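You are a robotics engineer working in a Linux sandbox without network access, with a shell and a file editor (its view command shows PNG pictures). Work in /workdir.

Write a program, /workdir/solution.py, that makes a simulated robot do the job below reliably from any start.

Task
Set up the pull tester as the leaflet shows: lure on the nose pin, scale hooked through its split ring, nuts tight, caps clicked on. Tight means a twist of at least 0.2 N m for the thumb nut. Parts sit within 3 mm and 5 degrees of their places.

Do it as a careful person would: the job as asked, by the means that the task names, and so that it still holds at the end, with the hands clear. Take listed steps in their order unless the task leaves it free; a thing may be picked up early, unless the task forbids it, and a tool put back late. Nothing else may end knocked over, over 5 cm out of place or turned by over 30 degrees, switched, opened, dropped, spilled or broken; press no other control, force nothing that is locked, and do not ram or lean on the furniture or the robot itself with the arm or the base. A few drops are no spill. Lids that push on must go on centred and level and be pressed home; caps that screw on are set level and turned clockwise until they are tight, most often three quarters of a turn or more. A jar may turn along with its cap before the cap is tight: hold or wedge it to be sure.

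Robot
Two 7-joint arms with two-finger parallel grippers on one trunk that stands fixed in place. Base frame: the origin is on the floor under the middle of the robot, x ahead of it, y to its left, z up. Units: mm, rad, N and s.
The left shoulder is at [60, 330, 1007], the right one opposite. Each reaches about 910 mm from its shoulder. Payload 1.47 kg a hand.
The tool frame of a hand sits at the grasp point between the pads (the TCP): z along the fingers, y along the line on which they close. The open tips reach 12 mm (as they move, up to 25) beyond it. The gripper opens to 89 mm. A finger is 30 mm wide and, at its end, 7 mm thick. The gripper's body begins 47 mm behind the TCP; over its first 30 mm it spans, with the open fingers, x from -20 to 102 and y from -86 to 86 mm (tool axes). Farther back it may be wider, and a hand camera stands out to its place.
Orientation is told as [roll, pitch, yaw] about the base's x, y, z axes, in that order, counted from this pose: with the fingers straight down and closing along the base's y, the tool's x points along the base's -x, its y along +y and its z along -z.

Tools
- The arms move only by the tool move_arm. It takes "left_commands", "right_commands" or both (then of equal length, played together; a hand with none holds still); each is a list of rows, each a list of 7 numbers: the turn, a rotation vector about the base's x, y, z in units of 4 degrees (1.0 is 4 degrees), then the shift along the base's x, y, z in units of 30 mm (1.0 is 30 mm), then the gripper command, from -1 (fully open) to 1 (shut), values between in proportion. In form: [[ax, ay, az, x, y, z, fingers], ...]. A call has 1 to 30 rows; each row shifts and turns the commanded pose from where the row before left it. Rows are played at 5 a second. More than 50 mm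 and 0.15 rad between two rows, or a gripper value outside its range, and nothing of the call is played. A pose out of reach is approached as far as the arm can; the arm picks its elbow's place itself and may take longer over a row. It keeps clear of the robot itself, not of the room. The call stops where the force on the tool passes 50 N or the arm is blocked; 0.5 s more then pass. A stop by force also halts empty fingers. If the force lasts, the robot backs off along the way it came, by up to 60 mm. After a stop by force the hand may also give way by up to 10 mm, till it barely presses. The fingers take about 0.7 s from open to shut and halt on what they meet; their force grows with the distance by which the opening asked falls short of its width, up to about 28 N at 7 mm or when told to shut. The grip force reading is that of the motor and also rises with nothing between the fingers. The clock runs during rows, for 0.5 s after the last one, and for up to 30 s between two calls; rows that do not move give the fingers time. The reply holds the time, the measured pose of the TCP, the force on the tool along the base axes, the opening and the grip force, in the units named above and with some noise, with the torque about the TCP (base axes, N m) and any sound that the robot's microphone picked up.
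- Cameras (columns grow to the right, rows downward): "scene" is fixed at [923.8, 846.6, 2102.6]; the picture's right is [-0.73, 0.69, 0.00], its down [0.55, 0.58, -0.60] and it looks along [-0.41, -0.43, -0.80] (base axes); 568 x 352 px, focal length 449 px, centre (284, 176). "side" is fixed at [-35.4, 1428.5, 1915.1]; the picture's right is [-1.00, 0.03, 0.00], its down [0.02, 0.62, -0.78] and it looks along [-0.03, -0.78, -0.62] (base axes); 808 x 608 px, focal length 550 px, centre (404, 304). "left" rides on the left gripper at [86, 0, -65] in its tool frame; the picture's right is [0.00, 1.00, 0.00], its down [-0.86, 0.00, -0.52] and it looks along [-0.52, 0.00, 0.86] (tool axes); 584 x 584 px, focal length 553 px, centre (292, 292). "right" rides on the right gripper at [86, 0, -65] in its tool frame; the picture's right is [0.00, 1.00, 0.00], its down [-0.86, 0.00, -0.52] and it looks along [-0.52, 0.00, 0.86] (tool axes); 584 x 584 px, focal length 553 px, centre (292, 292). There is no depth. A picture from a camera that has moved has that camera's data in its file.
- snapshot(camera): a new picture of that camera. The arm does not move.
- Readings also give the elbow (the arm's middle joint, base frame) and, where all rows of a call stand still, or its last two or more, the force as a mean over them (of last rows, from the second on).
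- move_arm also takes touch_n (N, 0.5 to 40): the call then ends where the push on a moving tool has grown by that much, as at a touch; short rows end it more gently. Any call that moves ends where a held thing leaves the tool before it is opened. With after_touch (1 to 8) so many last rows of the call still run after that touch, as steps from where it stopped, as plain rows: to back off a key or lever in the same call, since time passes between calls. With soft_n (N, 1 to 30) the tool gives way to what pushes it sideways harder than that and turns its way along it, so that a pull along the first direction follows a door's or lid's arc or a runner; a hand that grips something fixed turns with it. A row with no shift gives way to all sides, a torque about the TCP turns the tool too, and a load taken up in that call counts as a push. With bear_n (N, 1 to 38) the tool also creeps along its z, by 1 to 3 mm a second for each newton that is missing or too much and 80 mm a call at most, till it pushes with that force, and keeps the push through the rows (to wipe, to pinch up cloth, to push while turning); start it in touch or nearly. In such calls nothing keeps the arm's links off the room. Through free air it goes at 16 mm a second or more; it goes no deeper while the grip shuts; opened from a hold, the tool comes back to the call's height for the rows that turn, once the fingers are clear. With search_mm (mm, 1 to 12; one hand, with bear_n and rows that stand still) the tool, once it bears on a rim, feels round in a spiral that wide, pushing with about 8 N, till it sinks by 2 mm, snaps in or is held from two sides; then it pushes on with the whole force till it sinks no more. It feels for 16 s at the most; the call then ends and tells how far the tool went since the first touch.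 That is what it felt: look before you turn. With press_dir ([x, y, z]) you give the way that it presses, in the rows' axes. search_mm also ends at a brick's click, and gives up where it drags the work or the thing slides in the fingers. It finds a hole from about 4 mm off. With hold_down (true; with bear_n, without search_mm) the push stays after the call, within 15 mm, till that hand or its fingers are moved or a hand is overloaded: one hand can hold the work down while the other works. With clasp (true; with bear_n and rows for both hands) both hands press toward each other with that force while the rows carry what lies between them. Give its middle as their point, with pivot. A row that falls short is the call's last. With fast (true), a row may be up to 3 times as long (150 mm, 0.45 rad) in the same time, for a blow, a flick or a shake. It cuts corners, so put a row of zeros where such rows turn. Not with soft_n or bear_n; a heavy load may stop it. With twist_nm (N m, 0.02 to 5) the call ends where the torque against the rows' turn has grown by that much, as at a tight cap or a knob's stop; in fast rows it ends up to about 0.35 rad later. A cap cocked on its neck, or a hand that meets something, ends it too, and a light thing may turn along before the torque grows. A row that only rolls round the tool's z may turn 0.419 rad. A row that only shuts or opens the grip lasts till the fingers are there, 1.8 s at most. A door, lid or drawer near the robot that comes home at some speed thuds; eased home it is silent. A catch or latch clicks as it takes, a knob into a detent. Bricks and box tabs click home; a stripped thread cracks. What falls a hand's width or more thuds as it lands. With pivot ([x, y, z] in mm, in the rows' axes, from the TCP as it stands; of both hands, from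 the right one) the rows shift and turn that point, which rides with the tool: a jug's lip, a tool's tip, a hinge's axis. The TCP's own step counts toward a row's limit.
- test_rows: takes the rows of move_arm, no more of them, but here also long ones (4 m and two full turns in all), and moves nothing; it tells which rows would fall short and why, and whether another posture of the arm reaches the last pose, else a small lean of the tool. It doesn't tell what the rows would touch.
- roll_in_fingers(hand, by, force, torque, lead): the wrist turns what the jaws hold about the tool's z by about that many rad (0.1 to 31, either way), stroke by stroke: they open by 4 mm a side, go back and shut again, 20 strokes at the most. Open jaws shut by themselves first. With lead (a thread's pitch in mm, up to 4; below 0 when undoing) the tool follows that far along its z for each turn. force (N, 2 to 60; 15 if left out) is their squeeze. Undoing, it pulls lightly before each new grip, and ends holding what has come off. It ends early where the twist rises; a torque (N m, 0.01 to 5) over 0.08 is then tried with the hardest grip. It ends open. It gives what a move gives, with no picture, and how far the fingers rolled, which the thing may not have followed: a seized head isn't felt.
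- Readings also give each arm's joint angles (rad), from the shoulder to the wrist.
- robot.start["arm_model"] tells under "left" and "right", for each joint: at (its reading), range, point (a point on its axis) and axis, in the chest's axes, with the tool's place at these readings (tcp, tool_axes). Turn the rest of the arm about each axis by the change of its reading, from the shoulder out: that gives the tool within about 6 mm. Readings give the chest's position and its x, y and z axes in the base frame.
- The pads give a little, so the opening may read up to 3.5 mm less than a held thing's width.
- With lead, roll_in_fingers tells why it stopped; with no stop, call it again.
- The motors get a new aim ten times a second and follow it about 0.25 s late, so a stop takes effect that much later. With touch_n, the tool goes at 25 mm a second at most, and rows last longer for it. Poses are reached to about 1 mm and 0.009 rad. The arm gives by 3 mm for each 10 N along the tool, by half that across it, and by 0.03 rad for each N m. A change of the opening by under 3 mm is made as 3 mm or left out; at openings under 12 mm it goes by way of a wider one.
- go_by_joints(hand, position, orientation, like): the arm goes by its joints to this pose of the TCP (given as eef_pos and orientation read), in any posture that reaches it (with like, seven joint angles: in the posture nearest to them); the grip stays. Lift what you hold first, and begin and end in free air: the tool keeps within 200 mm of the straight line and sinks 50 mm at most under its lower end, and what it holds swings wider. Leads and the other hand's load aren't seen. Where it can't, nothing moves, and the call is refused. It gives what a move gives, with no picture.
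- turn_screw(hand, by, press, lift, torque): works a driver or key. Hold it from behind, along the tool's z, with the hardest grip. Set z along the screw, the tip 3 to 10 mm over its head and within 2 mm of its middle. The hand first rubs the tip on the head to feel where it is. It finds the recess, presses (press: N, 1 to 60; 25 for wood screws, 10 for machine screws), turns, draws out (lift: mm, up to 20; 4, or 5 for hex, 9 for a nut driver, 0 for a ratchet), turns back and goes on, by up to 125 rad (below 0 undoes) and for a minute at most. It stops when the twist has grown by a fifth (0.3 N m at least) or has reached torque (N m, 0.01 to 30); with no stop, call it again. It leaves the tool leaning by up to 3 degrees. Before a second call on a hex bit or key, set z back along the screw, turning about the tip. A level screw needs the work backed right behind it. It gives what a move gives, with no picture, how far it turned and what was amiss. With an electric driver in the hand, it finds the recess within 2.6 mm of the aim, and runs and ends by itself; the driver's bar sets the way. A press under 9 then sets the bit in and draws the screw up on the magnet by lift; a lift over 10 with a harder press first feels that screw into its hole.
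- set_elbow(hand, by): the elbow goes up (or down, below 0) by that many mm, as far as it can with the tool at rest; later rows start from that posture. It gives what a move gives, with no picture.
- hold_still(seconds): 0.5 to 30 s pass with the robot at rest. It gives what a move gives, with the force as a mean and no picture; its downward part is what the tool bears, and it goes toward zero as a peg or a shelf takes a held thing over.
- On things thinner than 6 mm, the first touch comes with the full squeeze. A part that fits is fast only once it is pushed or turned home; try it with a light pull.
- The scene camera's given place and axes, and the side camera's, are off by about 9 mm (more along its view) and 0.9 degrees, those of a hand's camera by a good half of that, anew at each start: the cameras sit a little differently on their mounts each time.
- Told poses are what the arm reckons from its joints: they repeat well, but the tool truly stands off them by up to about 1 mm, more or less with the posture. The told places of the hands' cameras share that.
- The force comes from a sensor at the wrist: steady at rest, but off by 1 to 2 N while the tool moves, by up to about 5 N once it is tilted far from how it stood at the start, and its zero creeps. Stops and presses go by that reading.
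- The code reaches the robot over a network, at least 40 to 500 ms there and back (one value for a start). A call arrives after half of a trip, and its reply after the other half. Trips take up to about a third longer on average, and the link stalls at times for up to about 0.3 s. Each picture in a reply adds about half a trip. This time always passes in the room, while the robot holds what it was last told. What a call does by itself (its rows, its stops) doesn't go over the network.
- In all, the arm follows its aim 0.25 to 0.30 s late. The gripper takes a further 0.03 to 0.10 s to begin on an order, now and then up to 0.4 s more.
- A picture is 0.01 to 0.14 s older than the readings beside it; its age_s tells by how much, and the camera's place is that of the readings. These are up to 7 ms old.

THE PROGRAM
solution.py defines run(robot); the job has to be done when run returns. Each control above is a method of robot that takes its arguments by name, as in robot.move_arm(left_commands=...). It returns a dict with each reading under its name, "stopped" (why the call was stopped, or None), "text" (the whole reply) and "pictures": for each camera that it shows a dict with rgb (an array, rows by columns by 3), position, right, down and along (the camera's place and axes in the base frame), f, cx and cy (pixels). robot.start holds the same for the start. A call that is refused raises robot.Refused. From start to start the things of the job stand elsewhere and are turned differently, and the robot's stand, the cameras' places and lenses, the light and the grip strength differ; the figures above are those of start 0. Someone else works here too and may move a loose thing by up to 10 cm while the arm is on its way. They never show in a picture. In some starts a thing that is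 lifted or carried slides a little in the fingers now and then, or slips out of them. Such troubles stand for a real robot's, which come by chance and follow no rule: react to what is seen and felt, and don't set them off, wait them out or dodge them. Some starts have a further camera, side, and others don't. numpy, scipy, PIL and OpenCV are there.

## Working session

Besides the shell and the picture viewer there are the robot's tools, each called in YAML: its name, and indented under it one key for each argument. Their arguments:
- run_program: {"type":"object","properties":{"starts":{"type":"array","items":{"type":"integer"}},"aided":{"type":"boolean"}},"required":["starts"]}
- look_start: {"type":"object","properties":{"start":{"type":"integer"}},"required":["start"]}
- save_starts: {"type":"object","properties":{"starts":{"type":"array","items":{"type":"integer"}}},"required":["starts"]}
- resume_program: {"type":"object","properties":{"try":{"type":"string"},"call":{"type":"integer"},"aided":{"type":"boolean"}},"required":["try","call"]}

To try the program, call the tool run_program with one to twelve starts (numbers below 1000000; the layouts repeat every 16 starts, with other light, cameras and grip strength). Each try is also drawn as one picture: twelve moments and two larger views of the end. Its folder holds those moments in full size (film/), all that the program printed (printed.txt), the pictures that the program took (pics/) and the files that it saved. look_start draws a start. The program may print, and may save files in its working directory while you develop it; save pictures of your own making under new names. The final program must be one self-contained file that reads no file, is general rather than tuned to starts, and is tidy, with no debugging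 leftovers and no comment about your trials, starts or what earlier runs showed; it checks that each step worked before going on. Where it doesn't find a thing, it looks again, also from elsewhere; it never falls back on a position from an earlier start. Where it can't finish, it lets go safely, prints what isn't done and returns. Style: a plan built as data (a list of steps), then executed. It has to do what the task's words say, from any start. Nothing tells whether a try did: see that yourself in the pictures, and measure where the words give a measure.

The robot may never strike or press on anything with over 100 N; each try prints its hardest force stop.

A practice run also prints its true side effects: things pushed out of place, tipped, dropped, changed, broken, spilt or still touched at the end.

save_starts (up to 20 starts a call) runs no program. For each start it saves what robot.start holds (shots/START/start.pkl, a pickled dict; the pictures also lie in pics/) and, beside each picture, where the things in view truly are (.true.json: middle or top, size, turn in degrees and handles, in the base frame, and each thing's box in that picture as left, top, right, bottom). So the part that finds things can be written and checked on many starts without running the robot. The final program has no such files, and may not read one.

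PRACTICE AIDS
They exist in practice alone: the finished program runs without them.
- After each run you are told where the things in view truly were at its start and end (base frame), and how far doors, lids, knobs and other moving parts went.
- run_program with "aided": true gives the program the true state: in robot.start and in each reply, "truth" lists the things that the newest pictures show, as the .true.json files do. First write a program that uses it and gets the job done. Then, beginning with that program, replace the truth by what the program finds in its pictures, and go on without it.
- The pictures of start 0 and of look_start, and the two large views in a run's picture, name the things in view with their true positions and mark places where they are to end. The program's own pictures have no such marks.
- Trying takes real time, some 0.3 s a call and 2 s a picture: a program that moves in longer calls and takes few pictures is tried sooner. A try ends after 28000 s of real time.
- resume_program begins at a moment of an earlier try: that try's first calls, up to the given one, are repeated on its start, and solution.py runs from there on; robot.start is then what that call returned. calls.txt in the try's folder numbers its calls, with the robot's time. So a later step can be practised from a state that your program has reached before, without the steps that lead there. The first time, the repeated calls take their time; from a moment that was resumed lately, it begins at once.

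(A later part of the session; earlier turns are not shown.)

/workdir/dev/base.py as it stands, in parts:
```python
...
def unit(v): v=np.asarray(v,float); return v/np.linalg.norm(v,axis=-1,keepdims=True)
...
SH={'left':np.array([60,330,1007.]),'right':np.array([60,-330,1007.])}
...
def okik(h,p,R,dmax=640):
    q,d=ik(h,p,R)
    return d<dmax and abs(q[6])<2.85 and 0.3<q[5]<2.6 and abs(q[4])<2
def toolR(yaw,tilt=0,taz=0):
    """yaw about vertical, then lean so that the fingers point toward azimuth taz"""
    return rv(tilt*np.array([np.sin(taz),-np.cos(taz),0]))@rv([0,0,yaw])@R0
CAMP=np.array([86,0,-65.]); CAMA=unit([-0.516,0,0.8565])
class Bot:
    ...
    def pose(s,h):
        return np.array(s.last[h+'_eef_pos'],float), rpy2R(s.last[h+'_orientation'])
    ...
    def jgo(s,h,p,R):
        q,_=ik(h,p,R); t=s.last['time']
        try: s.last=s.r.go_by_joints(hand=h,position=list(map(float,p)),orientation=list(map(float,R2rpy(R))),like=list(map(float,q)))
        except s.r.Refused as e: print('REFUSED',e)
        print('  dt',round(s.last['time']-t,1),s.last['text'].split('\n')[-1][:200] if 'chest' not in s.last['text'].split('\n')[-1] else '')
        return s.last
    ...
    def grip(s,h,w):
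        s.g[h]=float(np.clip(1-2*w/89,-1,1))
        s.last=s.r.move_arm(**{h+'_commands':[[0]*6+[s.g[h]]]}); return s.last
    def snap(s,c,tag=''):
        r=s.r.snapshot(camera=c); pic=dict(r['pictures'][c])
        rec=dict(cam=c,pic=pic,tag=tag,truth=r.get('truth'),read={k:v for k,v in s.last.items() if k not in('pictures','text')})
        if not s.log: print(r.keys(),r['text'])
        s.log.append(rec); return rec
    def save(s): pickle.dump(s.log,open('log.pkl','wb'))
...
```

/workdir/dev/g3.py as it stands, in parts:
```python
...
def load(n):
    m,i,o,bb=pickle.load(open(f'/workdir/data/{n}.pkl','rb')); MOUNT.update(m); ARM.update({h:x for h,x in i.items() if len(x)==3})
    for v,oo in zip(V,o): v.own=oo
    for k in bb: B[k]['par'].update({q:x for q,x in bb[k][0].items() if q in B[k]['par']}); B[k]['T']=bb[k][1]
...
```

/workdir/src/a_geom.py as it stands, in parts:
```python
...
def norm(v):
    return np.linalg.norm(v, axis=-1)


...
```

View /workdir/pics/m.png

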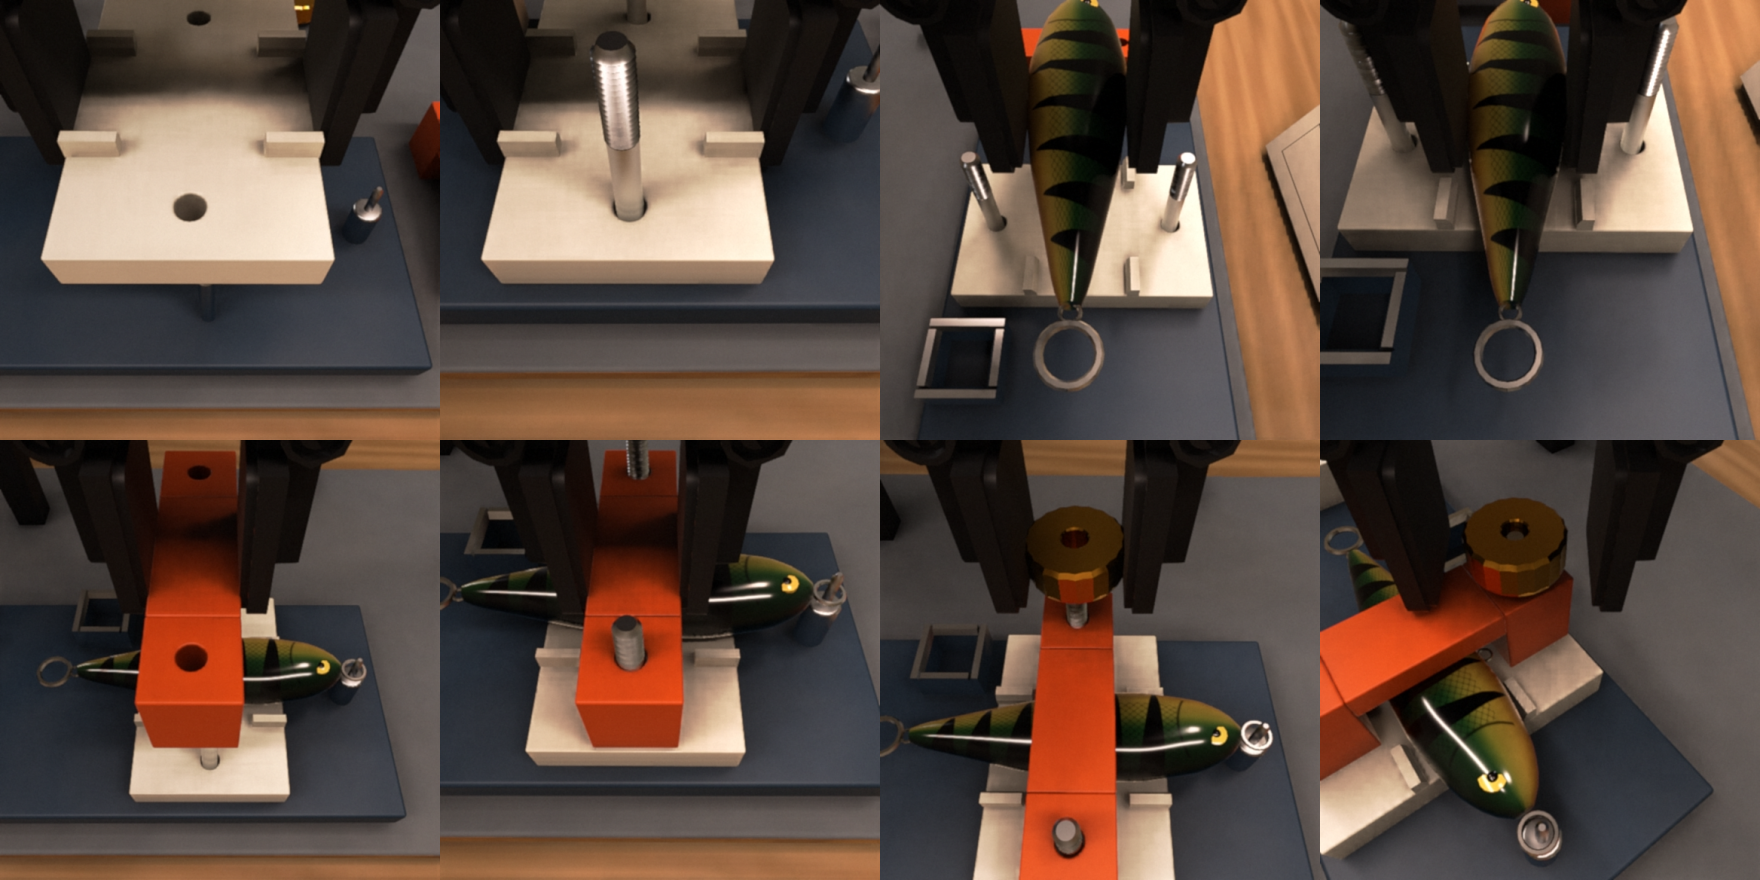

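```bash
cd /workdir && python3 - <<'E'
import pickle
for s in range(16):
    d=pickle.load(open(f'shots/{s}/start.pkl','rb'))
    print(s,d['left_eef_pos'],d['right_eef_pos'],d['chest position'],d['arm_model']['left']['joints'][0]['point'] if 'joints' in d['arm_model']['left'] else list(d['arm_model']['left']),[p['f'] for p in d['pictures'].values()])
print(d['arm_model']['left'])
E
cat > dev/p2.py <<'E'
def tip(w): return -30+math.sqrt(3025-(w/2-9)**2)
def say(b,h,tag):
    r=b.last; extra=[l for l in r['text'].split('\n') if not any(l.startswith(k) for k in('left','right','chest','time'))]
    LOG.write(' '.join(map(str,[tag,r['time'],r[h+'_eef_pos'],r[h+'_orientation'],'F',r[h+'_contact_force'],'M',r[h+'_ft_torque'],'w',r[h+'_gripper_width'],r[h+'_finger_force'],' / '.join(extra)[:200]]))+'\n'); LOG.flush()
LOG=open('mylog.txt','w')
def still(b,h,n=3,**kw):
    b.last=b.r.move_arm(**{h+'_commands':[[0]*6+[b.g[h]]]*n},**kw)
def pick(b,h,p,R,wopen,w,tag):
    p=np.array(p,float); b.jgo(h,[p[0],p[1],900],R); b.grip(h,wopen); b.go(h,p+[0,0,15],R); b.go(h,p,R,touch_n=8); b.grip(h,w); say(b,h,tag+' grip')
    b.go(h,[p[0],p[1],900],R); say(b,h,tag+' up')
def put(b,h,p,R,above,wopen,tag,rel=True,search=True,press=0):
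    p=np.array(p,float); b.jgo(h,[p[0],p[1],900],R); still(b,h); b.go(h,p+[0,0,above],R); say(b,h,tag+' hover'); b.snap(h,tag)
    b.go(h,p-[0,0,3],R,touch_n=4,step=5); say(b,h,tag+' touch')
    if b.pose(h)[0][2]>p[2]+3 and search:
        still(b,h,bear_n=8,search_mm=4,press_dir=[0,0,-1]); say(b,h,tag+' search'); 
        q=b.pose(h)[0]; q[2]=p[2]-3; b.go(h,q,R,touch_n=4,step=5); say(b,h,tag+' touch2')
    if press:
        b.snap(h,tag+'1')
        for i in range(12):
            b.last=b.r.move_arm(**{h+'_commands':[[0,0,0,0,0,-1.2/30,1]]+[[0]*6+[1]]*3}); say(b,h,tag+' press')
            if b.last[h+'_contact_force'][2]>press: break
    b.snap(h,tag+'2')
    if rel:
        b.grip(h,wopen); q=b.pose(h)[0]; b.go(h,[q[0],q[1],900],R); b.snap(h,tag+'3')
def tcp(c,R,depth,w,side=0): return np.array(c,float)-R[:,2]*(tip(w)-depth)+R[:,0]*side
def mech(robot):
    b=Bot(robot); pi=np.pi; h='left'; rad=np.radians
    R=toolR(pi)
    pick(b,h,[705,325,752+tip(56)],R,68,0,'cradle'); put(b,h,[705,150,766+tip(56)],R,58,66,'cradle')
    R2=toolR(pi/2)
    pick(b,h,[620.3,146,755.5+tip(27)],toolR(pi/2-rad(5)),44,0,'lure'); put(b,h,[705,150,781.5+tip(27)],R2,45,33,'lure')
    pick(b,h,[648,462,759+tip(22)],toolR(pi-rad(5)),36,0,'bridge'); put(b,h,[705,150,795+tip(22)],R,46,34,'bridge')
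    az=-0.25; Rt=toolR(pi+az,rad(30),az)
    pick(b,h,tcp([572,337,760],Rt,5,25,6),Rt,40,0,'nut'); put(b,h,tcp([737,150,818],Rt,5,25,6),Rt,20,34,'nut',rel=False)
    p,_=b.pose(h); c=p+Rt[:,2]*(tip(25)-5)-Rt[:,0]*6; g=lambda w:1-2*w/89
    def turn(deg,n,w,dz=0,**kw):
        b.last=robot.move_arm(left_commands=[[0,0,deg/4/n,0,0,dz/30/n,g(w)]]*n,pivot=list(map(float,c-b.pose(h)[0])),**kw)
    turn(-45,6,20,-0.2); say(b,h,'first')
    for k in range(30):
        b.grip(h,35); turn(90,11,35); say(b,h,'back'); b.grip(h,20); turn(-90,11,20,-0.25,twist_nm=0.15); say(b,h,'stroke%d'%k); c[2]-=0.25
        if k%6==0: b.snap(h,'s%d'%k)
        if b.last['stopped']: break
    b.grip(h,35); turn(20,3,35); b.grip(h,0); still(b,h); say(b,h,'zero')
    for k in range(12):
        turn(-2,1,0); still(b,h); say(b,h,'tight')
        M=np.array(b.last['left_ft_torque'])+np.cross(b.pose(h)[0]-c,b.last['left_contact_force'])/1000
        if M[2]>0.33: break
    b.snap(h,'tight'); b.grip(h,35); p,Rn=b.pose(h); b.go(h,p+[0,0,70],Rn); b.jgo(h,[420,330,1050],R)
    b.save(); h='right'
    pick(b,h,[660,-170.5-45,753+tip(20)],toolR(3*pi/2),34,0,'lever'); put(b,h,[690,-87,767+tip(20)],R,30,28,'lever')
    Rt=toolR(pi,rad(15),0)
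    pick(b,h,tcp([793,-299,750],Rt,4,19),Rt,34,0,'cap'); put(b,h,tcp([735,-87,787],Rt,4,19),Rt,20,28,'cap',search=False,press=25)
    R3=toolR(3*pi/2)
    pick(b,h,[730,-240.5,765+tip(28)],R3,40,0,'scale'); put(b,h,[705,-7.5,786+tip(28)],R3,35,36,'scale')
    pick(b,h,[514,35,744+tip(19)],R,34,0,'pegcap'); put(b,h,[705,-87,799+tip(19)],R,20,28,'pegcap',search=False,press=25)
    b.save()
    pick(b,h,[575,40,792+tip(16)],R3,34,0,'post'); put(b,h,[669,102,806+tip(16)],R3,25,26,'post')
    pick(b,h,[671,-329,792+tip(16)],toolR(rad(98)),34,0,'post'); put(b,h,[669,28,806+tip(16)],toolR(rad(360)),25,26,'post')
    pick(b,h,[570,-105,800+tip(4)],R3,24,0,'guard'); put(b,h,[669,65,828+tip(4)],R3,56,16,'guard')
    b.save()
def lookat(eye,target,up):
    z=unit(np.array(target,float)-eye); d=-unit(np.array(up,float)-(np.array(up)@z)*z); C=np.stack([np.cross(d,z),d,z],1)
    M=np.stack([[0,1,0],[-0.8565,0,-0.516],[-0.516,0,0.8565]],1); R=C@M.T; U,_,Vt=np.linalg.svd(R); R=U@Vt
    return eye-R@CAMP,R
def survey(robot):
    b=Bot(robot); th={t['name']:t for t in robot.start['truth']}; things=list(robot.start['truth'])
    bx,by=np.array(th['lure cradle']['centre'][:2])-[60,305]
    def go(h,eye,target,up,tag):
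        p,R=lookat(np.array(eye,float),target,up)
        if not okik(h,p,R) or p[2]<855: return False
        b.jgo(h,p,R); still(b,h,1); r=b.snap(h,tag); things.extend(r['truth'] or []); return True
    def park(h): b.jgo(h,[400,SH[h][1]*1.1,1100],toolR(np.pi))
    for h,ys in(('left',(400,220,40)),('right',(-380,-200,-20))):
        park('left' if h=='right' else 'right')
        for y in ys: go(h,[bx,by+y*0.9,1190],[bx+15,by+y,750],[1,0,0],'survey')
    parts={}
    for t in things:
        if not any(k in t['name'] for k in('bed','board','leaflet')) and not any(n==t['name'] and np.linalg.norm(np.subtract(c,t['centre']))<15 for n,c in parts): parts[t['name'],tuple(t['centre'])]=t
    for h in('right','left'):
        park('left' if h=='right' else 'right'); s=1 if h=='left' else -1
        c=np.array([bx+60,by+23+s*70,770])
        for az,el,up in((np.pi,0.35,0),(np.pi-0.9,0.6,np.pi/2),(np.pi+0.9,0.6,-np.pi/2),(0,0.1,0)):
            go(h,c+250*np.array([np.sin(el)*np.cos(az),np.sin(el)*np.sin(az),np.cos(el)]),c,[np.cos(up),np.sin(up),0],'bed')
        for (n,c) in sorted(parts,key=lambda k:k[1][1]):
            if (c[1]>0)!=(h=='left'): continue
            for az in(np.pi-0.9,np.pi+0.9):
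                c=np.array(c); el=0.4
                go(h,c+220*np.array([np.sin(el)*np.cos(az),np.sin(el)*np.sin(az),np.cos(el)]),c,[1,0,0],n)
    b.snap('scene','scene'); b.save()
def run(robot):
    import sys; sys.stdout=LOG
    if any(t['name']=='clamp bridge' and t['centre'][:2]==[648,462] for t in robot.start['truth']): mech(robot)
    else: survey(robot)
E
cat dev/base.py dev/p2.py > solution.py
```

```text
0 [411.4, 210.8, 1023.4] [386.3, -562.5, 1097.5] [-0.0, -0.0, 1006.9] ['at', 'range', 'point', 'axis', 'slides', 'tcp', 'tool_axes'] [448.7, 553.2, 553.2, 550.1]
1 [440.2, 141.2, 993.7] [404.7, -224.7, 1085.3] [-0.1, 0.0, 1007.0] ['at', 'range', 'point', 'axis', 'slides', 'tcp', 'tool_axes'] [348.4, 553.2, 553.2, 432.6]
2 [350.8, 175.2, 1100.5] [373.6, -579.3, 1069.6] [0.0, 0.1, 1007.0] ['at', 'range', 'point', 'axis', 'slides', 'tcp', 'tool_axes'] [315.3, 553.2, 553.2, 518.5]
3 [377.3, 104.5, 1097.6] [416.4, -202.2, 1072.4] [-0.1, 0.0, 1007.1] ['at', 'range', 'point', 'axis', 'slides', 'tcp', 'tool_axes'] [403.7, 553.2, 553.2, 618.5]
4 [441.1, 441.7, 1071.1] [462.0, 25.5, 1028.3] [-0.0, -0.1, 1007.1] ['at', 'range', 'point', 'axis', 'slides', 'tcp', 'tool_axes'] [465.4, 553.2, 553.2, 541.4]
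5 [363.8, 285.9, 1092.6] [381.5, -84.8, 1084.3] [-0.0, 0.0, 1006.9] ['at', 'range', 'point', 'axis', 'slides', 'tcp', 'tool_axes'] [311.0, 553.2, 553.2, 552.1]
6 [481.0, 130.0, 1033.4] [521.9, -291.3, 1007.2] [-0.1, -0.1, 1007.0] ['at', 'range', 'point', 'axis', 'slides', 'tcp', 'tool_axes'] [468.8, 553.2, 553.2, 462.3]
7 [415.9, 203.6, 1026.1] [377.9, -103.4, 1066.0] [0.0, 0.1, 1007.1] ['at', 'range', 'point', 'axis', 'slides', 'tcp', 'tool_axes'] [429.4, 553.2, 553.2, 462.9]
8 [431.6, 167.5, 1012.0] [441.8, -136.2, 1029.3] [0.1, 0.2, 1007.0] ['at', 'range', 'point', 'axis', 'slides', 'tcp', 'tool_axes'] [334.2, 553.2, 553.2, 593.9]
9 [404.5, 225.7, 1097.4] [434.2, -159.6, 1068.8] [0.1, -0.0, 1007.0] ['at', 'range', 'point', 'axis', 'slides', 'tcp', 'tool_axes'] [390.6, 553.2, 553.2, 510.5]
10 [370.6, 126.3, 1076.0] [427.0, -177.9, 1016.5] [-0.1, -0.1, 1007.2] ['at', 'range', 'point', 'axis', 'slides', 'tcp', 'tool_axes'] [411.7, 553.2, 553.2, 489.3]
11 [426.0, 180.1, 1031.1] [381.2, -89.8, 1069.8] [-0.0, -0.1, 1007.1] ['at', 'range', 'point', 'axis', 'slides', 'tcp', 'tool_axes'] [472.0, 553.2, 553.2, 450.7]
12 [440.3, 263.2, 1027.9] [486.3, -91.1, 991.8] [-0.0, -0.0, 1006.7] ['at', 'range', 'point', 'axis', 'slides', 'tcp', 'tool_axes'] [340.0, 553.2, 553.2, 573.1]
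13 [413.6, 207.6, 1030.4] [439.0, -147.7, 1049.0] [0.1, 0.1, 1007.0] ['at', 'range', 'point', 'axis', 'slides', 'tcp', 'tool_axes'] [401.3, 553.2, 553.2, 420.2]
14 [429.6, 173.1, 1042.6] [424.2, -183.4, 1058.4] [-0.2, 0.1, 1006.8] ['at', 'range', 'point', 'axis', 'slides', 'tcp', 'tool_axes'] [446.6, 553.2, 553.2, 444.0]
15 [393.1, 244.5, 1057.3] [446.2, -122.4, 1030.1] [0.0, 0.1, 1007.0] ['at', 'range', 'point', 'axis', 'slides', 'tcp', 'tool_axes'] [330.8, 553.2, 553.2, 451.4]
{'at': [0.61942, -0.48433, -0.28972, 2.21849, -0.13439, 1.39138, -2.755], 'range': [[-3.05433, 3.05433], [-2.02458, 2.05949], [-3.05433, 3.05433], [-0.05236, 3.15905], [-3.05433, 3.05433], [-1.65806, 3.10669], [-3.05433, 3.05433]], 'point': [[60.0, 330.0, 0.0], [60.0, 330.0, 0.0], [-51.1, 409.2, 259.3], [-6.1, 395.6, 282.7], [322.8, 273.3, 297.3], [322.8, 273.3, 297.3], [393.2, 244.6, 200.3]], 'axis': [[0.0, 0.0, -1.0], [0.5806, 0.8142, 0.0], [0.3791, -0.2703, -0.885], [0.3505, 0.9271, -0.133], [-0.9117, 0.3703, 0.1782], [0.3761, 0.9266, -0.0012], [0.0002, 0.0012, 1.0]], 'slides': [False, False, False, False, False, False, False], 'tcp': [393.1, 244.4, 50.5], 'tool_axes': [[-1.0, -0.001, 0.0002], [-0.001, 1.0, -0.0012], [-0.0002, -0.0012, -1.0]]}
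```

run_program:
  starts: [8,0,1,2,3,4,6,7,9,10]
  aided: true

```text
start 8: the program ran to its end; ended at 615 s after 340 calls; force stops 0; side effects: none; picture: runs/009_start8/film.png
truly, at the start (base frame, mm): lure cradle middle [705.0, 325.0, 758.0], turned -90.0 degrees; striped pike lure middle [620.0, 143.0, 759.0], turned -95.0 degrees; clamp bridge middle [648.0, 462.0, 753.0], turned -95.0 degrees; pull lever middle [660.0, -227.0, 771.0], turned 0.0 degrees; brass spring scale middle [730.0, -236.0, 766.0], turned -90.0 degrees; grooved guard post middle [575.0, 40.0, 780.0], turned -90.0 degrees; grooved guard post middle [671.0, -329.0, 780.0], turned -172.0 degrees; amber guard middle [570.0, -105.0, 781.0], turned -90.0 degrees; thumb nut middle [493.0, 78.0, 747.0], turned 56.0 degrees; thumb nut middle [572.0, 337.0, 757.0], turned -61.0 degrees; pivot cap middle [793.0, -299.0, 748.0], turned 82.0 degrees; peg cap middle [514.0, 35.0, 748.0], turned 136.0 degrees; tester board middle [645.0, 20.0, 751.0], turned -90.0 degrees; pull tester bed middle [705.0, 43.0, 782.0], turned -90.0 degrees
truly, at the end (base frame, mm): lure cradle middle [703.0, 150.0, 772.0], turned -90.0 degrees; striped pike lure middle [702.0, 149.0, 785.0], turned -91.0 degrees; clamp bridge middle [703.0, 150.0, 789.0], turned -90.0 degrees; pull lever middle [681.0, -100.0, 785.0], turned -76.0 degrees; brass spring scale middle [705.0, -8.0, 788.0], turned -90.0 degrees; grooved guard post middle [639.0, 84.0, 780.0], turned -90.0 degrees; grooved guard post middle [669.0, 26.0, 795.0], turned 91.0 degrees; amber guard middle [662.0, 69.0, 807.0], turned -90.0 degrees; thumb nut middle [493.0, 78.0, 747.0], turned 56.0 degrees; thumb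 nut middle [735.0, 151.0, 809.0], turned -109.0 degrees; pivot cap middle [722.0, -86.0, 788.0], turned 97.0 degrees; peg cap middle [586.0, -2.0, 758.0], turned -100.0 degrees; pull tester bed middle [704.0, 43.0, 782.0], turned -90.0 degrees; tester board middle [646.0, 20.0, 751.0], turned -90.0 degrees; pull tester leaflet middle [906.0, -7.0, 873.0], turned -91.0 degrees

start 0: the program ran to its end; ended at 98 s after 74 calls; force stops 0; side effects: none; picture: runs/009_start0/film.png
truly, at the start (base frame, mm): lure cradle middle [755.0, 275.0, 758.0], turned -90.0 degrees; striped pike lure middle [576.0, 291.0, 759.0], turned -139.0 degrees; clamp bridge middle [595.0, 165.0, 763.0], turned 72.0 degrees; pull lever middle [559.0, -9.0, 767.0], turned -166.0 degrees; brass spring scale middle [710.0, -352.0, 757.0], turned -85.0 degrees; grooved guard post middle [625.0, -10.0, 780.0], turned -90.0 degrees; grooved guard post middle [675.0, -161.0, 780.0], turned -85.0 degrees; amber guard middle [620.0, -155.0, 781.0], turned -90.0 degrees; thumb nut middle [663.0, 309.0, 757.0], turned -102.0 degrees; thumb nut middle [739.0, 356.0, 747.0], turned 77.0 degrees; pivot cap middle [609.0, -390.0, 748.0], turned 109.0 degrees; peg cap middle [585.0, -317.0, 758.0], turned 163.0 degrees
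truly, at the end (base frame, mm): lure cradle middle [755.0, 275.0, 758.0], turned -90.0 degrees; striped pike lure middle [576.0, 291.0, 759.0], turned -139.0 degrees; clamp bridge middle [595.0, 165.0, 763.0], turned 72.0 degrees; pull lever middle [559.0, -9.0, 767.0], turned -166.0 degrees; brass spring scale middle [710.0, -352.0, 757.0], turned -85.0 degrees; grooved guard post middle [625.0, -10.0, 780.0], turned -90.0 degrees; grooved guard post middle [675.0, -161.0, 780.0], turned -85.0 degrees; amber guard middle [620.0, -155.0, 781.0], turned -90.0 degrees; thumb nut middle [663.0, 309.0, 757.0], turned -102.0 degrees; thumb nut middle [739.0, 356.0, 747.0], turned 77.0 degrees; pull tester bed middle [755.0, -7.0, 782.0], turned -90.0 degrees; tester board middle [695.0, -30.0, 751.0], turned -90.0 degrees

start 1: the program ran to its end; ended at 98 s after 59 calls; force stops 0; side effects: none; picture: runs/009_start1/film.png
truly, at the start (base frame, mm): lure cradle middle [755.0, 325.0, 758.0], turned -90.0 degrees; striped pike lure middle [551.0, 337.0, 753.0], turned 31.0 degrees; clamp bridge middle [667.0, 370.0, 760.0], turned 160.0 degrees; pull lever middle [652.0, -332.0, 771.0], turned 33.0 degrees; brass spring scale middle [655.0, -207.0, 758.0], turned -177.0 degrees; grooved guard post middle [625.0, 40.0, 780.0], turned -90.0 degrees; grooved guard post middle [536.0, -252.0, 770.0], turned -6.0 degrees; amber guard middle [620.0, -105.0, 781.0], turned -90.0 degrees; thumb nut middle [734.0, 404.0, 747.0], turned -158.0 degrees; thumb nut middle [546.0, 6.0, 747.0], turned 129.0 degrees; pivot cap middle [856.0, -270.0, 748.0], turned -10.0 degrees; peg cap middle [524.0, -147.0, 748.0], turned 60.0 degrees; tester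 board middle [695.0, 20.0, 751.0], turned -90.0 degrees; pull tester bed middle [755.0, 43.0, 782.0], turned -90.0 degrees
truly, at the end (base frame, mm): lure cradle middle [755.0, 325.0, 758.0], turned -90.0 degrees; striped pike lure middle [551.0, 337.0, 753.0], turned 31.0 degrees; clamp bridge middle [667.0, 370.0, 760.0], turned 160.0 degrees; pull lever middle [652.0, -332.0, 771.0], turned 33.0 degrees; brass spring scale middle [655.0, -207.0, 758.0], turned -177.0 degrees; grooved guard post middle [625.0, 40.0, 780.0], turned -90.0 degrees; grooved guard post middle [536.0, -252.0, 770.0], turned -6.0 degrees; amber guard middle [620.0, -105.0, 781.0], turned -90.0 degrees; thumb nut middle [734.0, 404.0, 747.0], turned -158.0 degrees; thumb nut middle [546.0, 6.0, 747.0], turned 129.0 degrees; pull tester bed middle [755.0, 43.0, 782.0], turned -90.0 degrees; tester board middle [695.0, 20.0, 751.0], turned -90.0 degrees

start 2: the program ran to its end; ended at 82 s after 71 calls; force stops 0; side effects: none; picture: runs/009_start2/film.png
truly, at the start (base frame, mm): lure cradle middle [755.0, 375.0, 758.0], turned -90.0 degrees; striped pike lure middle [648.0, 291.0, 759.0], turned 66.0 degrees; clamp bridge middle [574.0, 417.0, 751.0], turned -46.0 degrees; pull lever middle [538.0, -170.0, 761.0], turned 16.0 degrees; brass spring scale middle [765.0, -260.0, 762.0], turned 54.0 degrees; grooved guard post middle [625.0, 90.0, 780.0], turned -90.0 degrees; grooved guard post middle [677.0, -218.0, 780.0], turned -87.0 degrees; amber guard middle [620.0, -55.0, 781.0], turned -90.0 degrees; thumb nut middle [565.0, 254.0, 749.0], turned 129.0 degrees; thumb nut middle [557.0, 182.0, 747.0], turned 117.0 degrees; pivot cap middle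 [672.0, -271.0, 758.0], turned -22.0 degrees; peg cap middle [627.0, 130.0, 758.0], turned 131.0 degrees
truly, at the end (base frame, mm): lure cradle middle [755.0, 375.0, 758.0], turned -90.0 degrees; striped pike lure middle [648.0, 291.0, 759.0], turned 66.0 degrees; clamp bridge middle [574.0, 417.0, 751.0], turned -46.0 degrees; pull lever middle [538.0, -170.0, 761.0], turned 16.0 degrees; brass spring scale middle [765.0, -260.0, 762.0], turned 54.0 degrees; grooved guard post middle [625.0, 90.0, 780.0], turned -90.0 degrees; grooved guard post middle [677.0, -218.0, 780.0], turned -87.0 degrees; amber guard middle [620.0, -55.0, 781.0], turned -90.0 degrees; thumb nut middle [565.0, 254.0, 749.0], turned 129.0 degrees; thumb nut middle [557.0, 182.0, 747.0], turned 117.0 degrees; pivot cap middle [672.0, -271.0, 758.0], turned -22.0 degrees; peg cap middle [627.0, 130.0, 758.0], turned 131.0 degrees; pull tester bed middle [755.0, 93.0, 782.0], turned -90.0 degrees; tester board middle [695.0, 70.0, 751.0], turned -90.0 degrees; pull tester leaflet middle [958.0, 93.0, 873.0], turned -95.0 degrees

start 3: the program ran to its end; ended at 108 s after 74 calls; force stops 0; side effects: none; picture: runs/009_start3/film.png
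truly, at the start (base frame, mm): lure cradle middle [755.0, 275.0, 758.0], turned -90.0 degrees; striped pike lure middle [532.0, 73.0, 749.0], turned -99.0 degrees; clamp bridge middle [563.0, 203.0, 760.0], turned -87.0 degrees; pull lever middle [644.0, -273.0, 771.0], turned 130.0 degrees; brass spring scale middle [780.0, -285.0, 766.0], turned -90.0 degrees; grooved guard post middle [625.0, -10.0, 780.0], turned -90.0 degrees; grooved guard post middle [536.0, -218.0, 770.0], turned -26.0 degrees; amber guard middle [620.0, -155.0, 781.0], turned -90.0 degrees; thumb nut middle [677.0, 275.0, 757.0], turned 75.0 degrees; thumb nut middle [596.0, 36.0, 757.0], turned -124.0 degrees; pivot cap middle [536.0, -105.0, 748.0], turned -161.0 degrees; peg cap middle [880.0, -298.0, 748.0], turned 151.0 degrees
truly, at the end (base frame, mm): lure cradle middle [755.0, 275.0, 758.0], turned -90.0 degrees; striped pike lure middle [532.0, 73.0, 749.0], turned -99.0 degrees; clamp bridge middle [563.0, 203.0, 760.0], turned -87.0 degrees; pull lever middle [644.0, -273.0, 771.0], turned 130.0 degrees; brass spring scale middle [780.0, -285.0, 766.0], turned -90.0 degrees; grooved guard post middle [625.0, -10.0, 780.0], turned -90.0 degrees; grooved guard post middle [536.0, -218.0, 770.0], turned -26.0 degrees; amber guard middle [620.0, -155.0, 781.0], turned -90.0 degrees; thumb nut middle [677.0, 275.0, 757.0], turned 75.0 degrees; thumb nut middle [596.0, 36.0, 757.0], turned -124.0 degrees; pivot cap middle [536.0, -105.0, 748.0], turned -161.0 degrees; peg cap middle [880.0, -298.0, 748.0], turned 151.0 degrees; pull tester bed middle [755.0, -7.0, 782.0], turned -90.0 degrees; tester board middle [695.0, -30.0, 751.0], turned -90.0 degrees; pull tester leaflet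 middle [948.0, -49.0, 873.0], turned -85.0 degrees

start 4: the program ran to its end; ended at 98 s after 68 calls; force stops 0; side effects: none; picture: runs/009_start4/film.png
truly, at the start (base frame, mm): lure cradle middle [705.0, 375.0, 758.0], turned -90.0 degrees; striped pike lure middle [513.0, 381.0, 750.0], turned -87.0 degrees; clamp bridge middle [621.0, 485.0, 753.0], turned -71.0 degrees; pull lever middle [476.0, 95.0, 761.0], turned -163.0 degrees; brass spring scale middle [783.0, -256.0, 754.0], turned -81.0 degrees; grooved guard post middle [575.0, 90.0, 780.0], turned -90.0 degrees; grooved guard post middle [486.0, 200.0, 770.0], turned 39.0 degrees; amber guard middle [570.0, -55.0, 781.0], turned -90.0 degrees; thumb nut middle [759.0, 311.0, 757.0], turned -161.0 degrees; thumb nut middle [607.0, 401.0, 757.0], turned -12.0 degrees; pivot cap middle [614.0, -93.0, 758.0], turned -37.0 degrees; peg cap middle [500.0, -43.0, 748.0], turned 24.0 degrees; tester board middle [645.0, 70.0, 751.0], turned -90.0 degrees; pull tester bed middle [705.0, 93.0, 782.0], turned -90.0 degrees
truly, at the end (base frame, mm): lure cradle middle [705.0, 375.0, 758.0], turned -90.0 degrees; striped pike lure middle [513.0, 381.0, 750.0], turned -87.0 degrees; clamp bridge middle [621.0, 485.0, 753.0], turned -71.0 degrees; pull lever middle [476.0, 95.0, 761.0], turned -163.0 degrees; brass spring scale middle [783.0, -256.0, 754.0], turned -81.0 degrees; grooved guard post middle [575.0, 90.0, 780.0], turned -90.0 degrees; grooved guard post middle [486.0, 200.0, 770.0], turned 39.0 degrees; amber guard middle [570.0, -55.0, 781.0], turned -90.0 degrees; thumb nut middle [759.0, 311.0, 757.0], turned -161.0 degrees; thumb nut middle [607.0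, 401.0, 757.0], turned -12.0 degrees; pivot cap middle [614.0, -93.0, 758.0], turned -37.0 degrees; pull tester bed middle [705.0, 93.0, 782.0], turned -90.0 degrees; tester board middle [645.0, 70.0, 751.0], turned -90.0 degrees

start 6: the program ran to its end; ended at 86 s after 74 calls; force stops 0; side effects: none; picture: runs/009_start6/film.png
truly, at the start (base frame, mm): lure cradle middle [705.0, 225.0, 758.0], turned -90.0 degrees; striped pike lure middle [540.0, 39.0, 759.0], turned 6.0 degrees; clamp bridge middle [592.0, 157.0, 763.0], turned -61.0 degrees; pull lever middle [493.0, -318.0, 766.0], turned 159.0 degrees; brass spring scale middle [767.0, -386.0, 761.0], turned -48.0 degrees; grooved guard post middle [575.0, -60.0, 780.0], turned -90.0 degrees; grooved guard post middle [499.0, -83.0, 770.0], turned 17.0 degrees; amber guard middle [570.0, -205.0, 781.0], turned -90.0 degrees; thumb nut middle [527.0, 95.0, 757.0], turned -174.0 degrees; thumb nut middle [493.0, -15.0, 747.0], turned -57.0 degrees; pivot cap middle [624.0, -246.0, 758.0], turned -129.0 degrees; peg cap middle [657.0, -454.0, 748.0], turned -171.0 degrees; tester board middle [645.0, -80.0, 751.0], turned -90.0 degrees; pull tester bed middle [705.0, -57.0, 782.0], turned -90.0 degrees
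truly, at the end (base frame, mm): lure cradle middle [705.0, 225.0, 758.0], turned -90.0 degrees; striped pike lure middle [540.0, 39.0, 759.0], turned 6.0 degrees; clamp bridge middle [592.0, 157.0, 763.0], turned -61.0 degrees; pull lever middle [493.0, -318.0, 766.0], turned 159.0 degrees; brass spring scale middle [767.0, -386.0, 761.0], turned -48.0 degrees; grooved guard post middle [575.0, -60.0, 780.0], turned -90.0 degrees; grooved guard post middle [499.0, -83.0, 770.0], turned 17.0 degrees; amber guard middle [570.0, -205.0, 781.0], turned -90.0 degrees; thumb nut middle [527.0, 95.0, 757.0], turned -174.0 degrees; thumb nut middle [493.0, -15.0, 747.0], turned -57.0 degrees; pivot cap middle [624.0, -246.0, 758.0], turned -129.0 degrees; pull tester bed middle [705.0, -57.0, 782.0], turned -90.0 degrees; tester board middle [645.0, -80.0, 751.0], turned -90.0 degrees; pull tester leaflet middle [897.0, -68.0, 873.0], turned -92.0 degrees

start 7: the program ran to its end; ended at 96 s after 65 calls; force stops 0; side effects: none; picture: runs/009_start7/film.png
truly, at the start (base frame, mm): lure cradle middle [705.0, 325.0, 758.0], turned -90.0 degrees; striped pike lure middle [543.0, 291.0, 759.0], turned -154.0 degrees; clamp bridge middle [586.0, 185.0, 763.0], turned 121.0 degrees; pull lever middle [485.0, -296.0, 763.0], turned 30.0 degrees; brass spring scale middle [684.0, -336.0, 754.0], turned 98.0 degrees; grooved guard post middle [575.0, 40.0, 780.0], turned -90.0 degrees; grooved guard post middle [571.0, -197.0, 780.0], turned -31.0 degrees; amber guard middle [570.0, -105.0, 781.0], turned -90.0 degrees; thumb nut middle [509.0, 118.0, 747.0], turned -133.0 degrees; thumb nut middle [631.0, 383.0, 747.0], turned 99.0 degrees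; pivot cap middle [478.0, -117.0, 748.0], turned -86.0 degrees; peg cap middle [471.0, -196.0, 748.0], turned -16.0 degrees; tester board middle [645.0, 20.0, 751.0], turned -90.0 degrees; pull tester bed middle [705.0, 43.0, 782.0], turned -90.0 degrees
truly, at the end (base frame, mm): lure cradle middle [705.0, 325.0, 758.0], turned -90.0 degrees; striped pike lure middle [543.0, 291.0, 759.0], turned -154.0 degrees; clamp bridge middle [586.0, 185.0, 763.0], turned 121.0 degrees; pull lever middle [485.0, -296.0, 763.0], turned 30.0 degrees; brass spring scale middle [684.0, -336.0, 754.0], turned 98.0 degrees; grooved guard post middle [575.0, 40.0, 780.0], turned -90.0 degrees; grooved guard post middle [571.0, -197.0, 780.0], turned -31.0 degrees; thumb nut middle [509.0, 118.0, 747.0], turned -133.0 degrees; thumb nut middle [631.0, 383.0, 747.0], turned 99.0 degrees; tester board middle [645.0, 20.0, 751.0], turned -90.0 degrees; pull tester bed middle [705.0, 43.0, 782.0], turned -90.0 degrees

start 9: the program ran to its end; ended at 98 s after 71 calls; force stops 0; side effects: none; picture: runs/009_start9/film.png
truly, at the start (base frame, mm): lure cradle middle [705.0, 325.0, 758.0], turned -90.0 degrees; striped pike lure middle [520.0, 144.0, 758.0], turned -7.0 degrees; clamp bridge middle [537.0, 392.0, 751.0], turned 99.0 degrees; pull lever middle [555.0, -209.0, 771.0], turned -94.0 degrees; brass spring scale middle [652.0, -376.0, 754.0], turned 15.0 degrees; grooved guard post middle [575.0, 40.0, 780.0], turned -90.0 degrees; grooved guard post middle [546.0, 5.0, 780.0], turned -91.0 degrees; amber guard middle [570.0, -105.0, 781.0], turned -90.0 degrees; thumb nut middle [619.0, 209.0, 757.0], turned 148.0 degrees; thumb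 nut middle [803.0, 270.0, 747.0], turned 150.0 degrees; pivot cap middle [484.0, 100.0, 748.0], turned 15.0 degrees; peg cap middle [623.0, -135.0, 758.0], turned -47.0 degrees; tester board middle [645.0, 20.0, 751.0], turned -90.0 degrees
truly, at the end (base frame, mm): lure cradle middle [705.0, 325.0, 758.0], turned -90.0 degrees; striped pike lure middle [520.0, 144.0, 758.0], turned -7.0 degrees; clamp bridge middle [537.0, 392.0, 751.0], turned 99.0 degrees; pull lever middle [555.0, -209.0, 771.0], turned -94.0 degrees; brass spring scale middle [652.0, -376.0, 754.0], turned 15.0 degrees; grooved guard post middle [575.0, 40.0, 780.0], turned -90.0 degrees; grooved guard post middle [546.0, 5.0, 780.0], turned -91.0 degrees; amber guard middle [570.0, -105.0, 781.0], turned -90.0 degrees; thumb nut middle [619.0, 209.0, 757.0], turned 148.0 degrees; thumb nut middle [803.0, 270.0, 747.0], turned 150.0 degrees; pivot cap middle [484.0, 100.0, 748.0], turned 15.0 degrees; peg cap middle [623.0, -135.0, 758.0], turned -47.0 degrees; tester board middle [645.0, 20.0, 751.0], turned -90.0 degrees; pull tester bed middle [705.0, 43.0, 782.0], turned -90.0 degrees; pull tester leaflet middle [900.0, 11.0, 873.0], turned -84.0 degrees

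start 10: the program ran to its end; ended at 107 s after 71 calls; force stops 0; side effects: none; picture: runs/009_start10/film.png
truly, at the start (base frame, mm): lure cradle middle [705.0, 125.0, 758.0], turned -90.0 degrees; striped pike lure middle [600.0, -38.0, 759.0], turned -90.0 degrees; clamp bridge middle [478.0, 110.0, 753.0], turned -166.0 degrees; pull lever middle [479.0, -226.0, 761.0], turned -151.0 degrees; brass spring scale middle [809.0, -500.0, 748.0], turned 113.0 degrees; grooved guard post middle [575.0, -160.0, 780.0], turned -90.0 degrees; grooved guard post middle [559.0, -70.0, 780.0], turned -143.0 degrees; amber guard middle [570.0, -305.0, 781.0], turned -90.0 degrees; thumb nut middle [591.0, 212.0, 747.0], turned -46.0 degrees; thumb nut middle [753.0, 59.0, 757.0], turned 105.0 degrees; peg cap middle [635.0, -457.0, 758.0], turned 49.0 degrees; tester board middle [645.0, -180.0, 751.0], turned -90.0 degrees; pull tester bed middle [705.0, -157.0, 782.0], turned -90.0 degrees
truly, at the end (base frame, mm): lure cradle middle [705.0, 125.0, 758.0], turned -90.0 degrees; striped pike lure middle [600.0, -38.0, 759.0], turned -90.0 degrees; clamp bridge middle [478.0, 110.0, 753.0], turned -166.0 degrees; pull lever middle [479.0, -226.0, 761.0], turned -151.0 degrees; brass spring scale middle [809.0, -500.0, 748.0], turned 113.0 degrees; grooved guard post middle [575.0, -160.0, 780.0], turned -90.0 degrees; grooved guard post middle [559.0, -70.0, 780.0], turned -143.0 degrees; amber guard middle [570.0, -305.0, 781.0], turned -90.0 degrees; thumb nut middle [591.0, 212.0, 747.0], turned -46.0 degrees; thumb nut middle [753.0, 59.0, 757.0], turned 105.0 degrees; peg cap middle [635.0, -457.0, 758.0], turned 49.0 degrees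; pull tester bed middle [705.0, -157.0, 782.0], turned -90.0 degrees; tester board middle [645.0, -180.0, 751.0], turned -90.0 degrees; pull tester leaflet middle [906.0, -166.0, 873.0], turned -94.0 degrees
```

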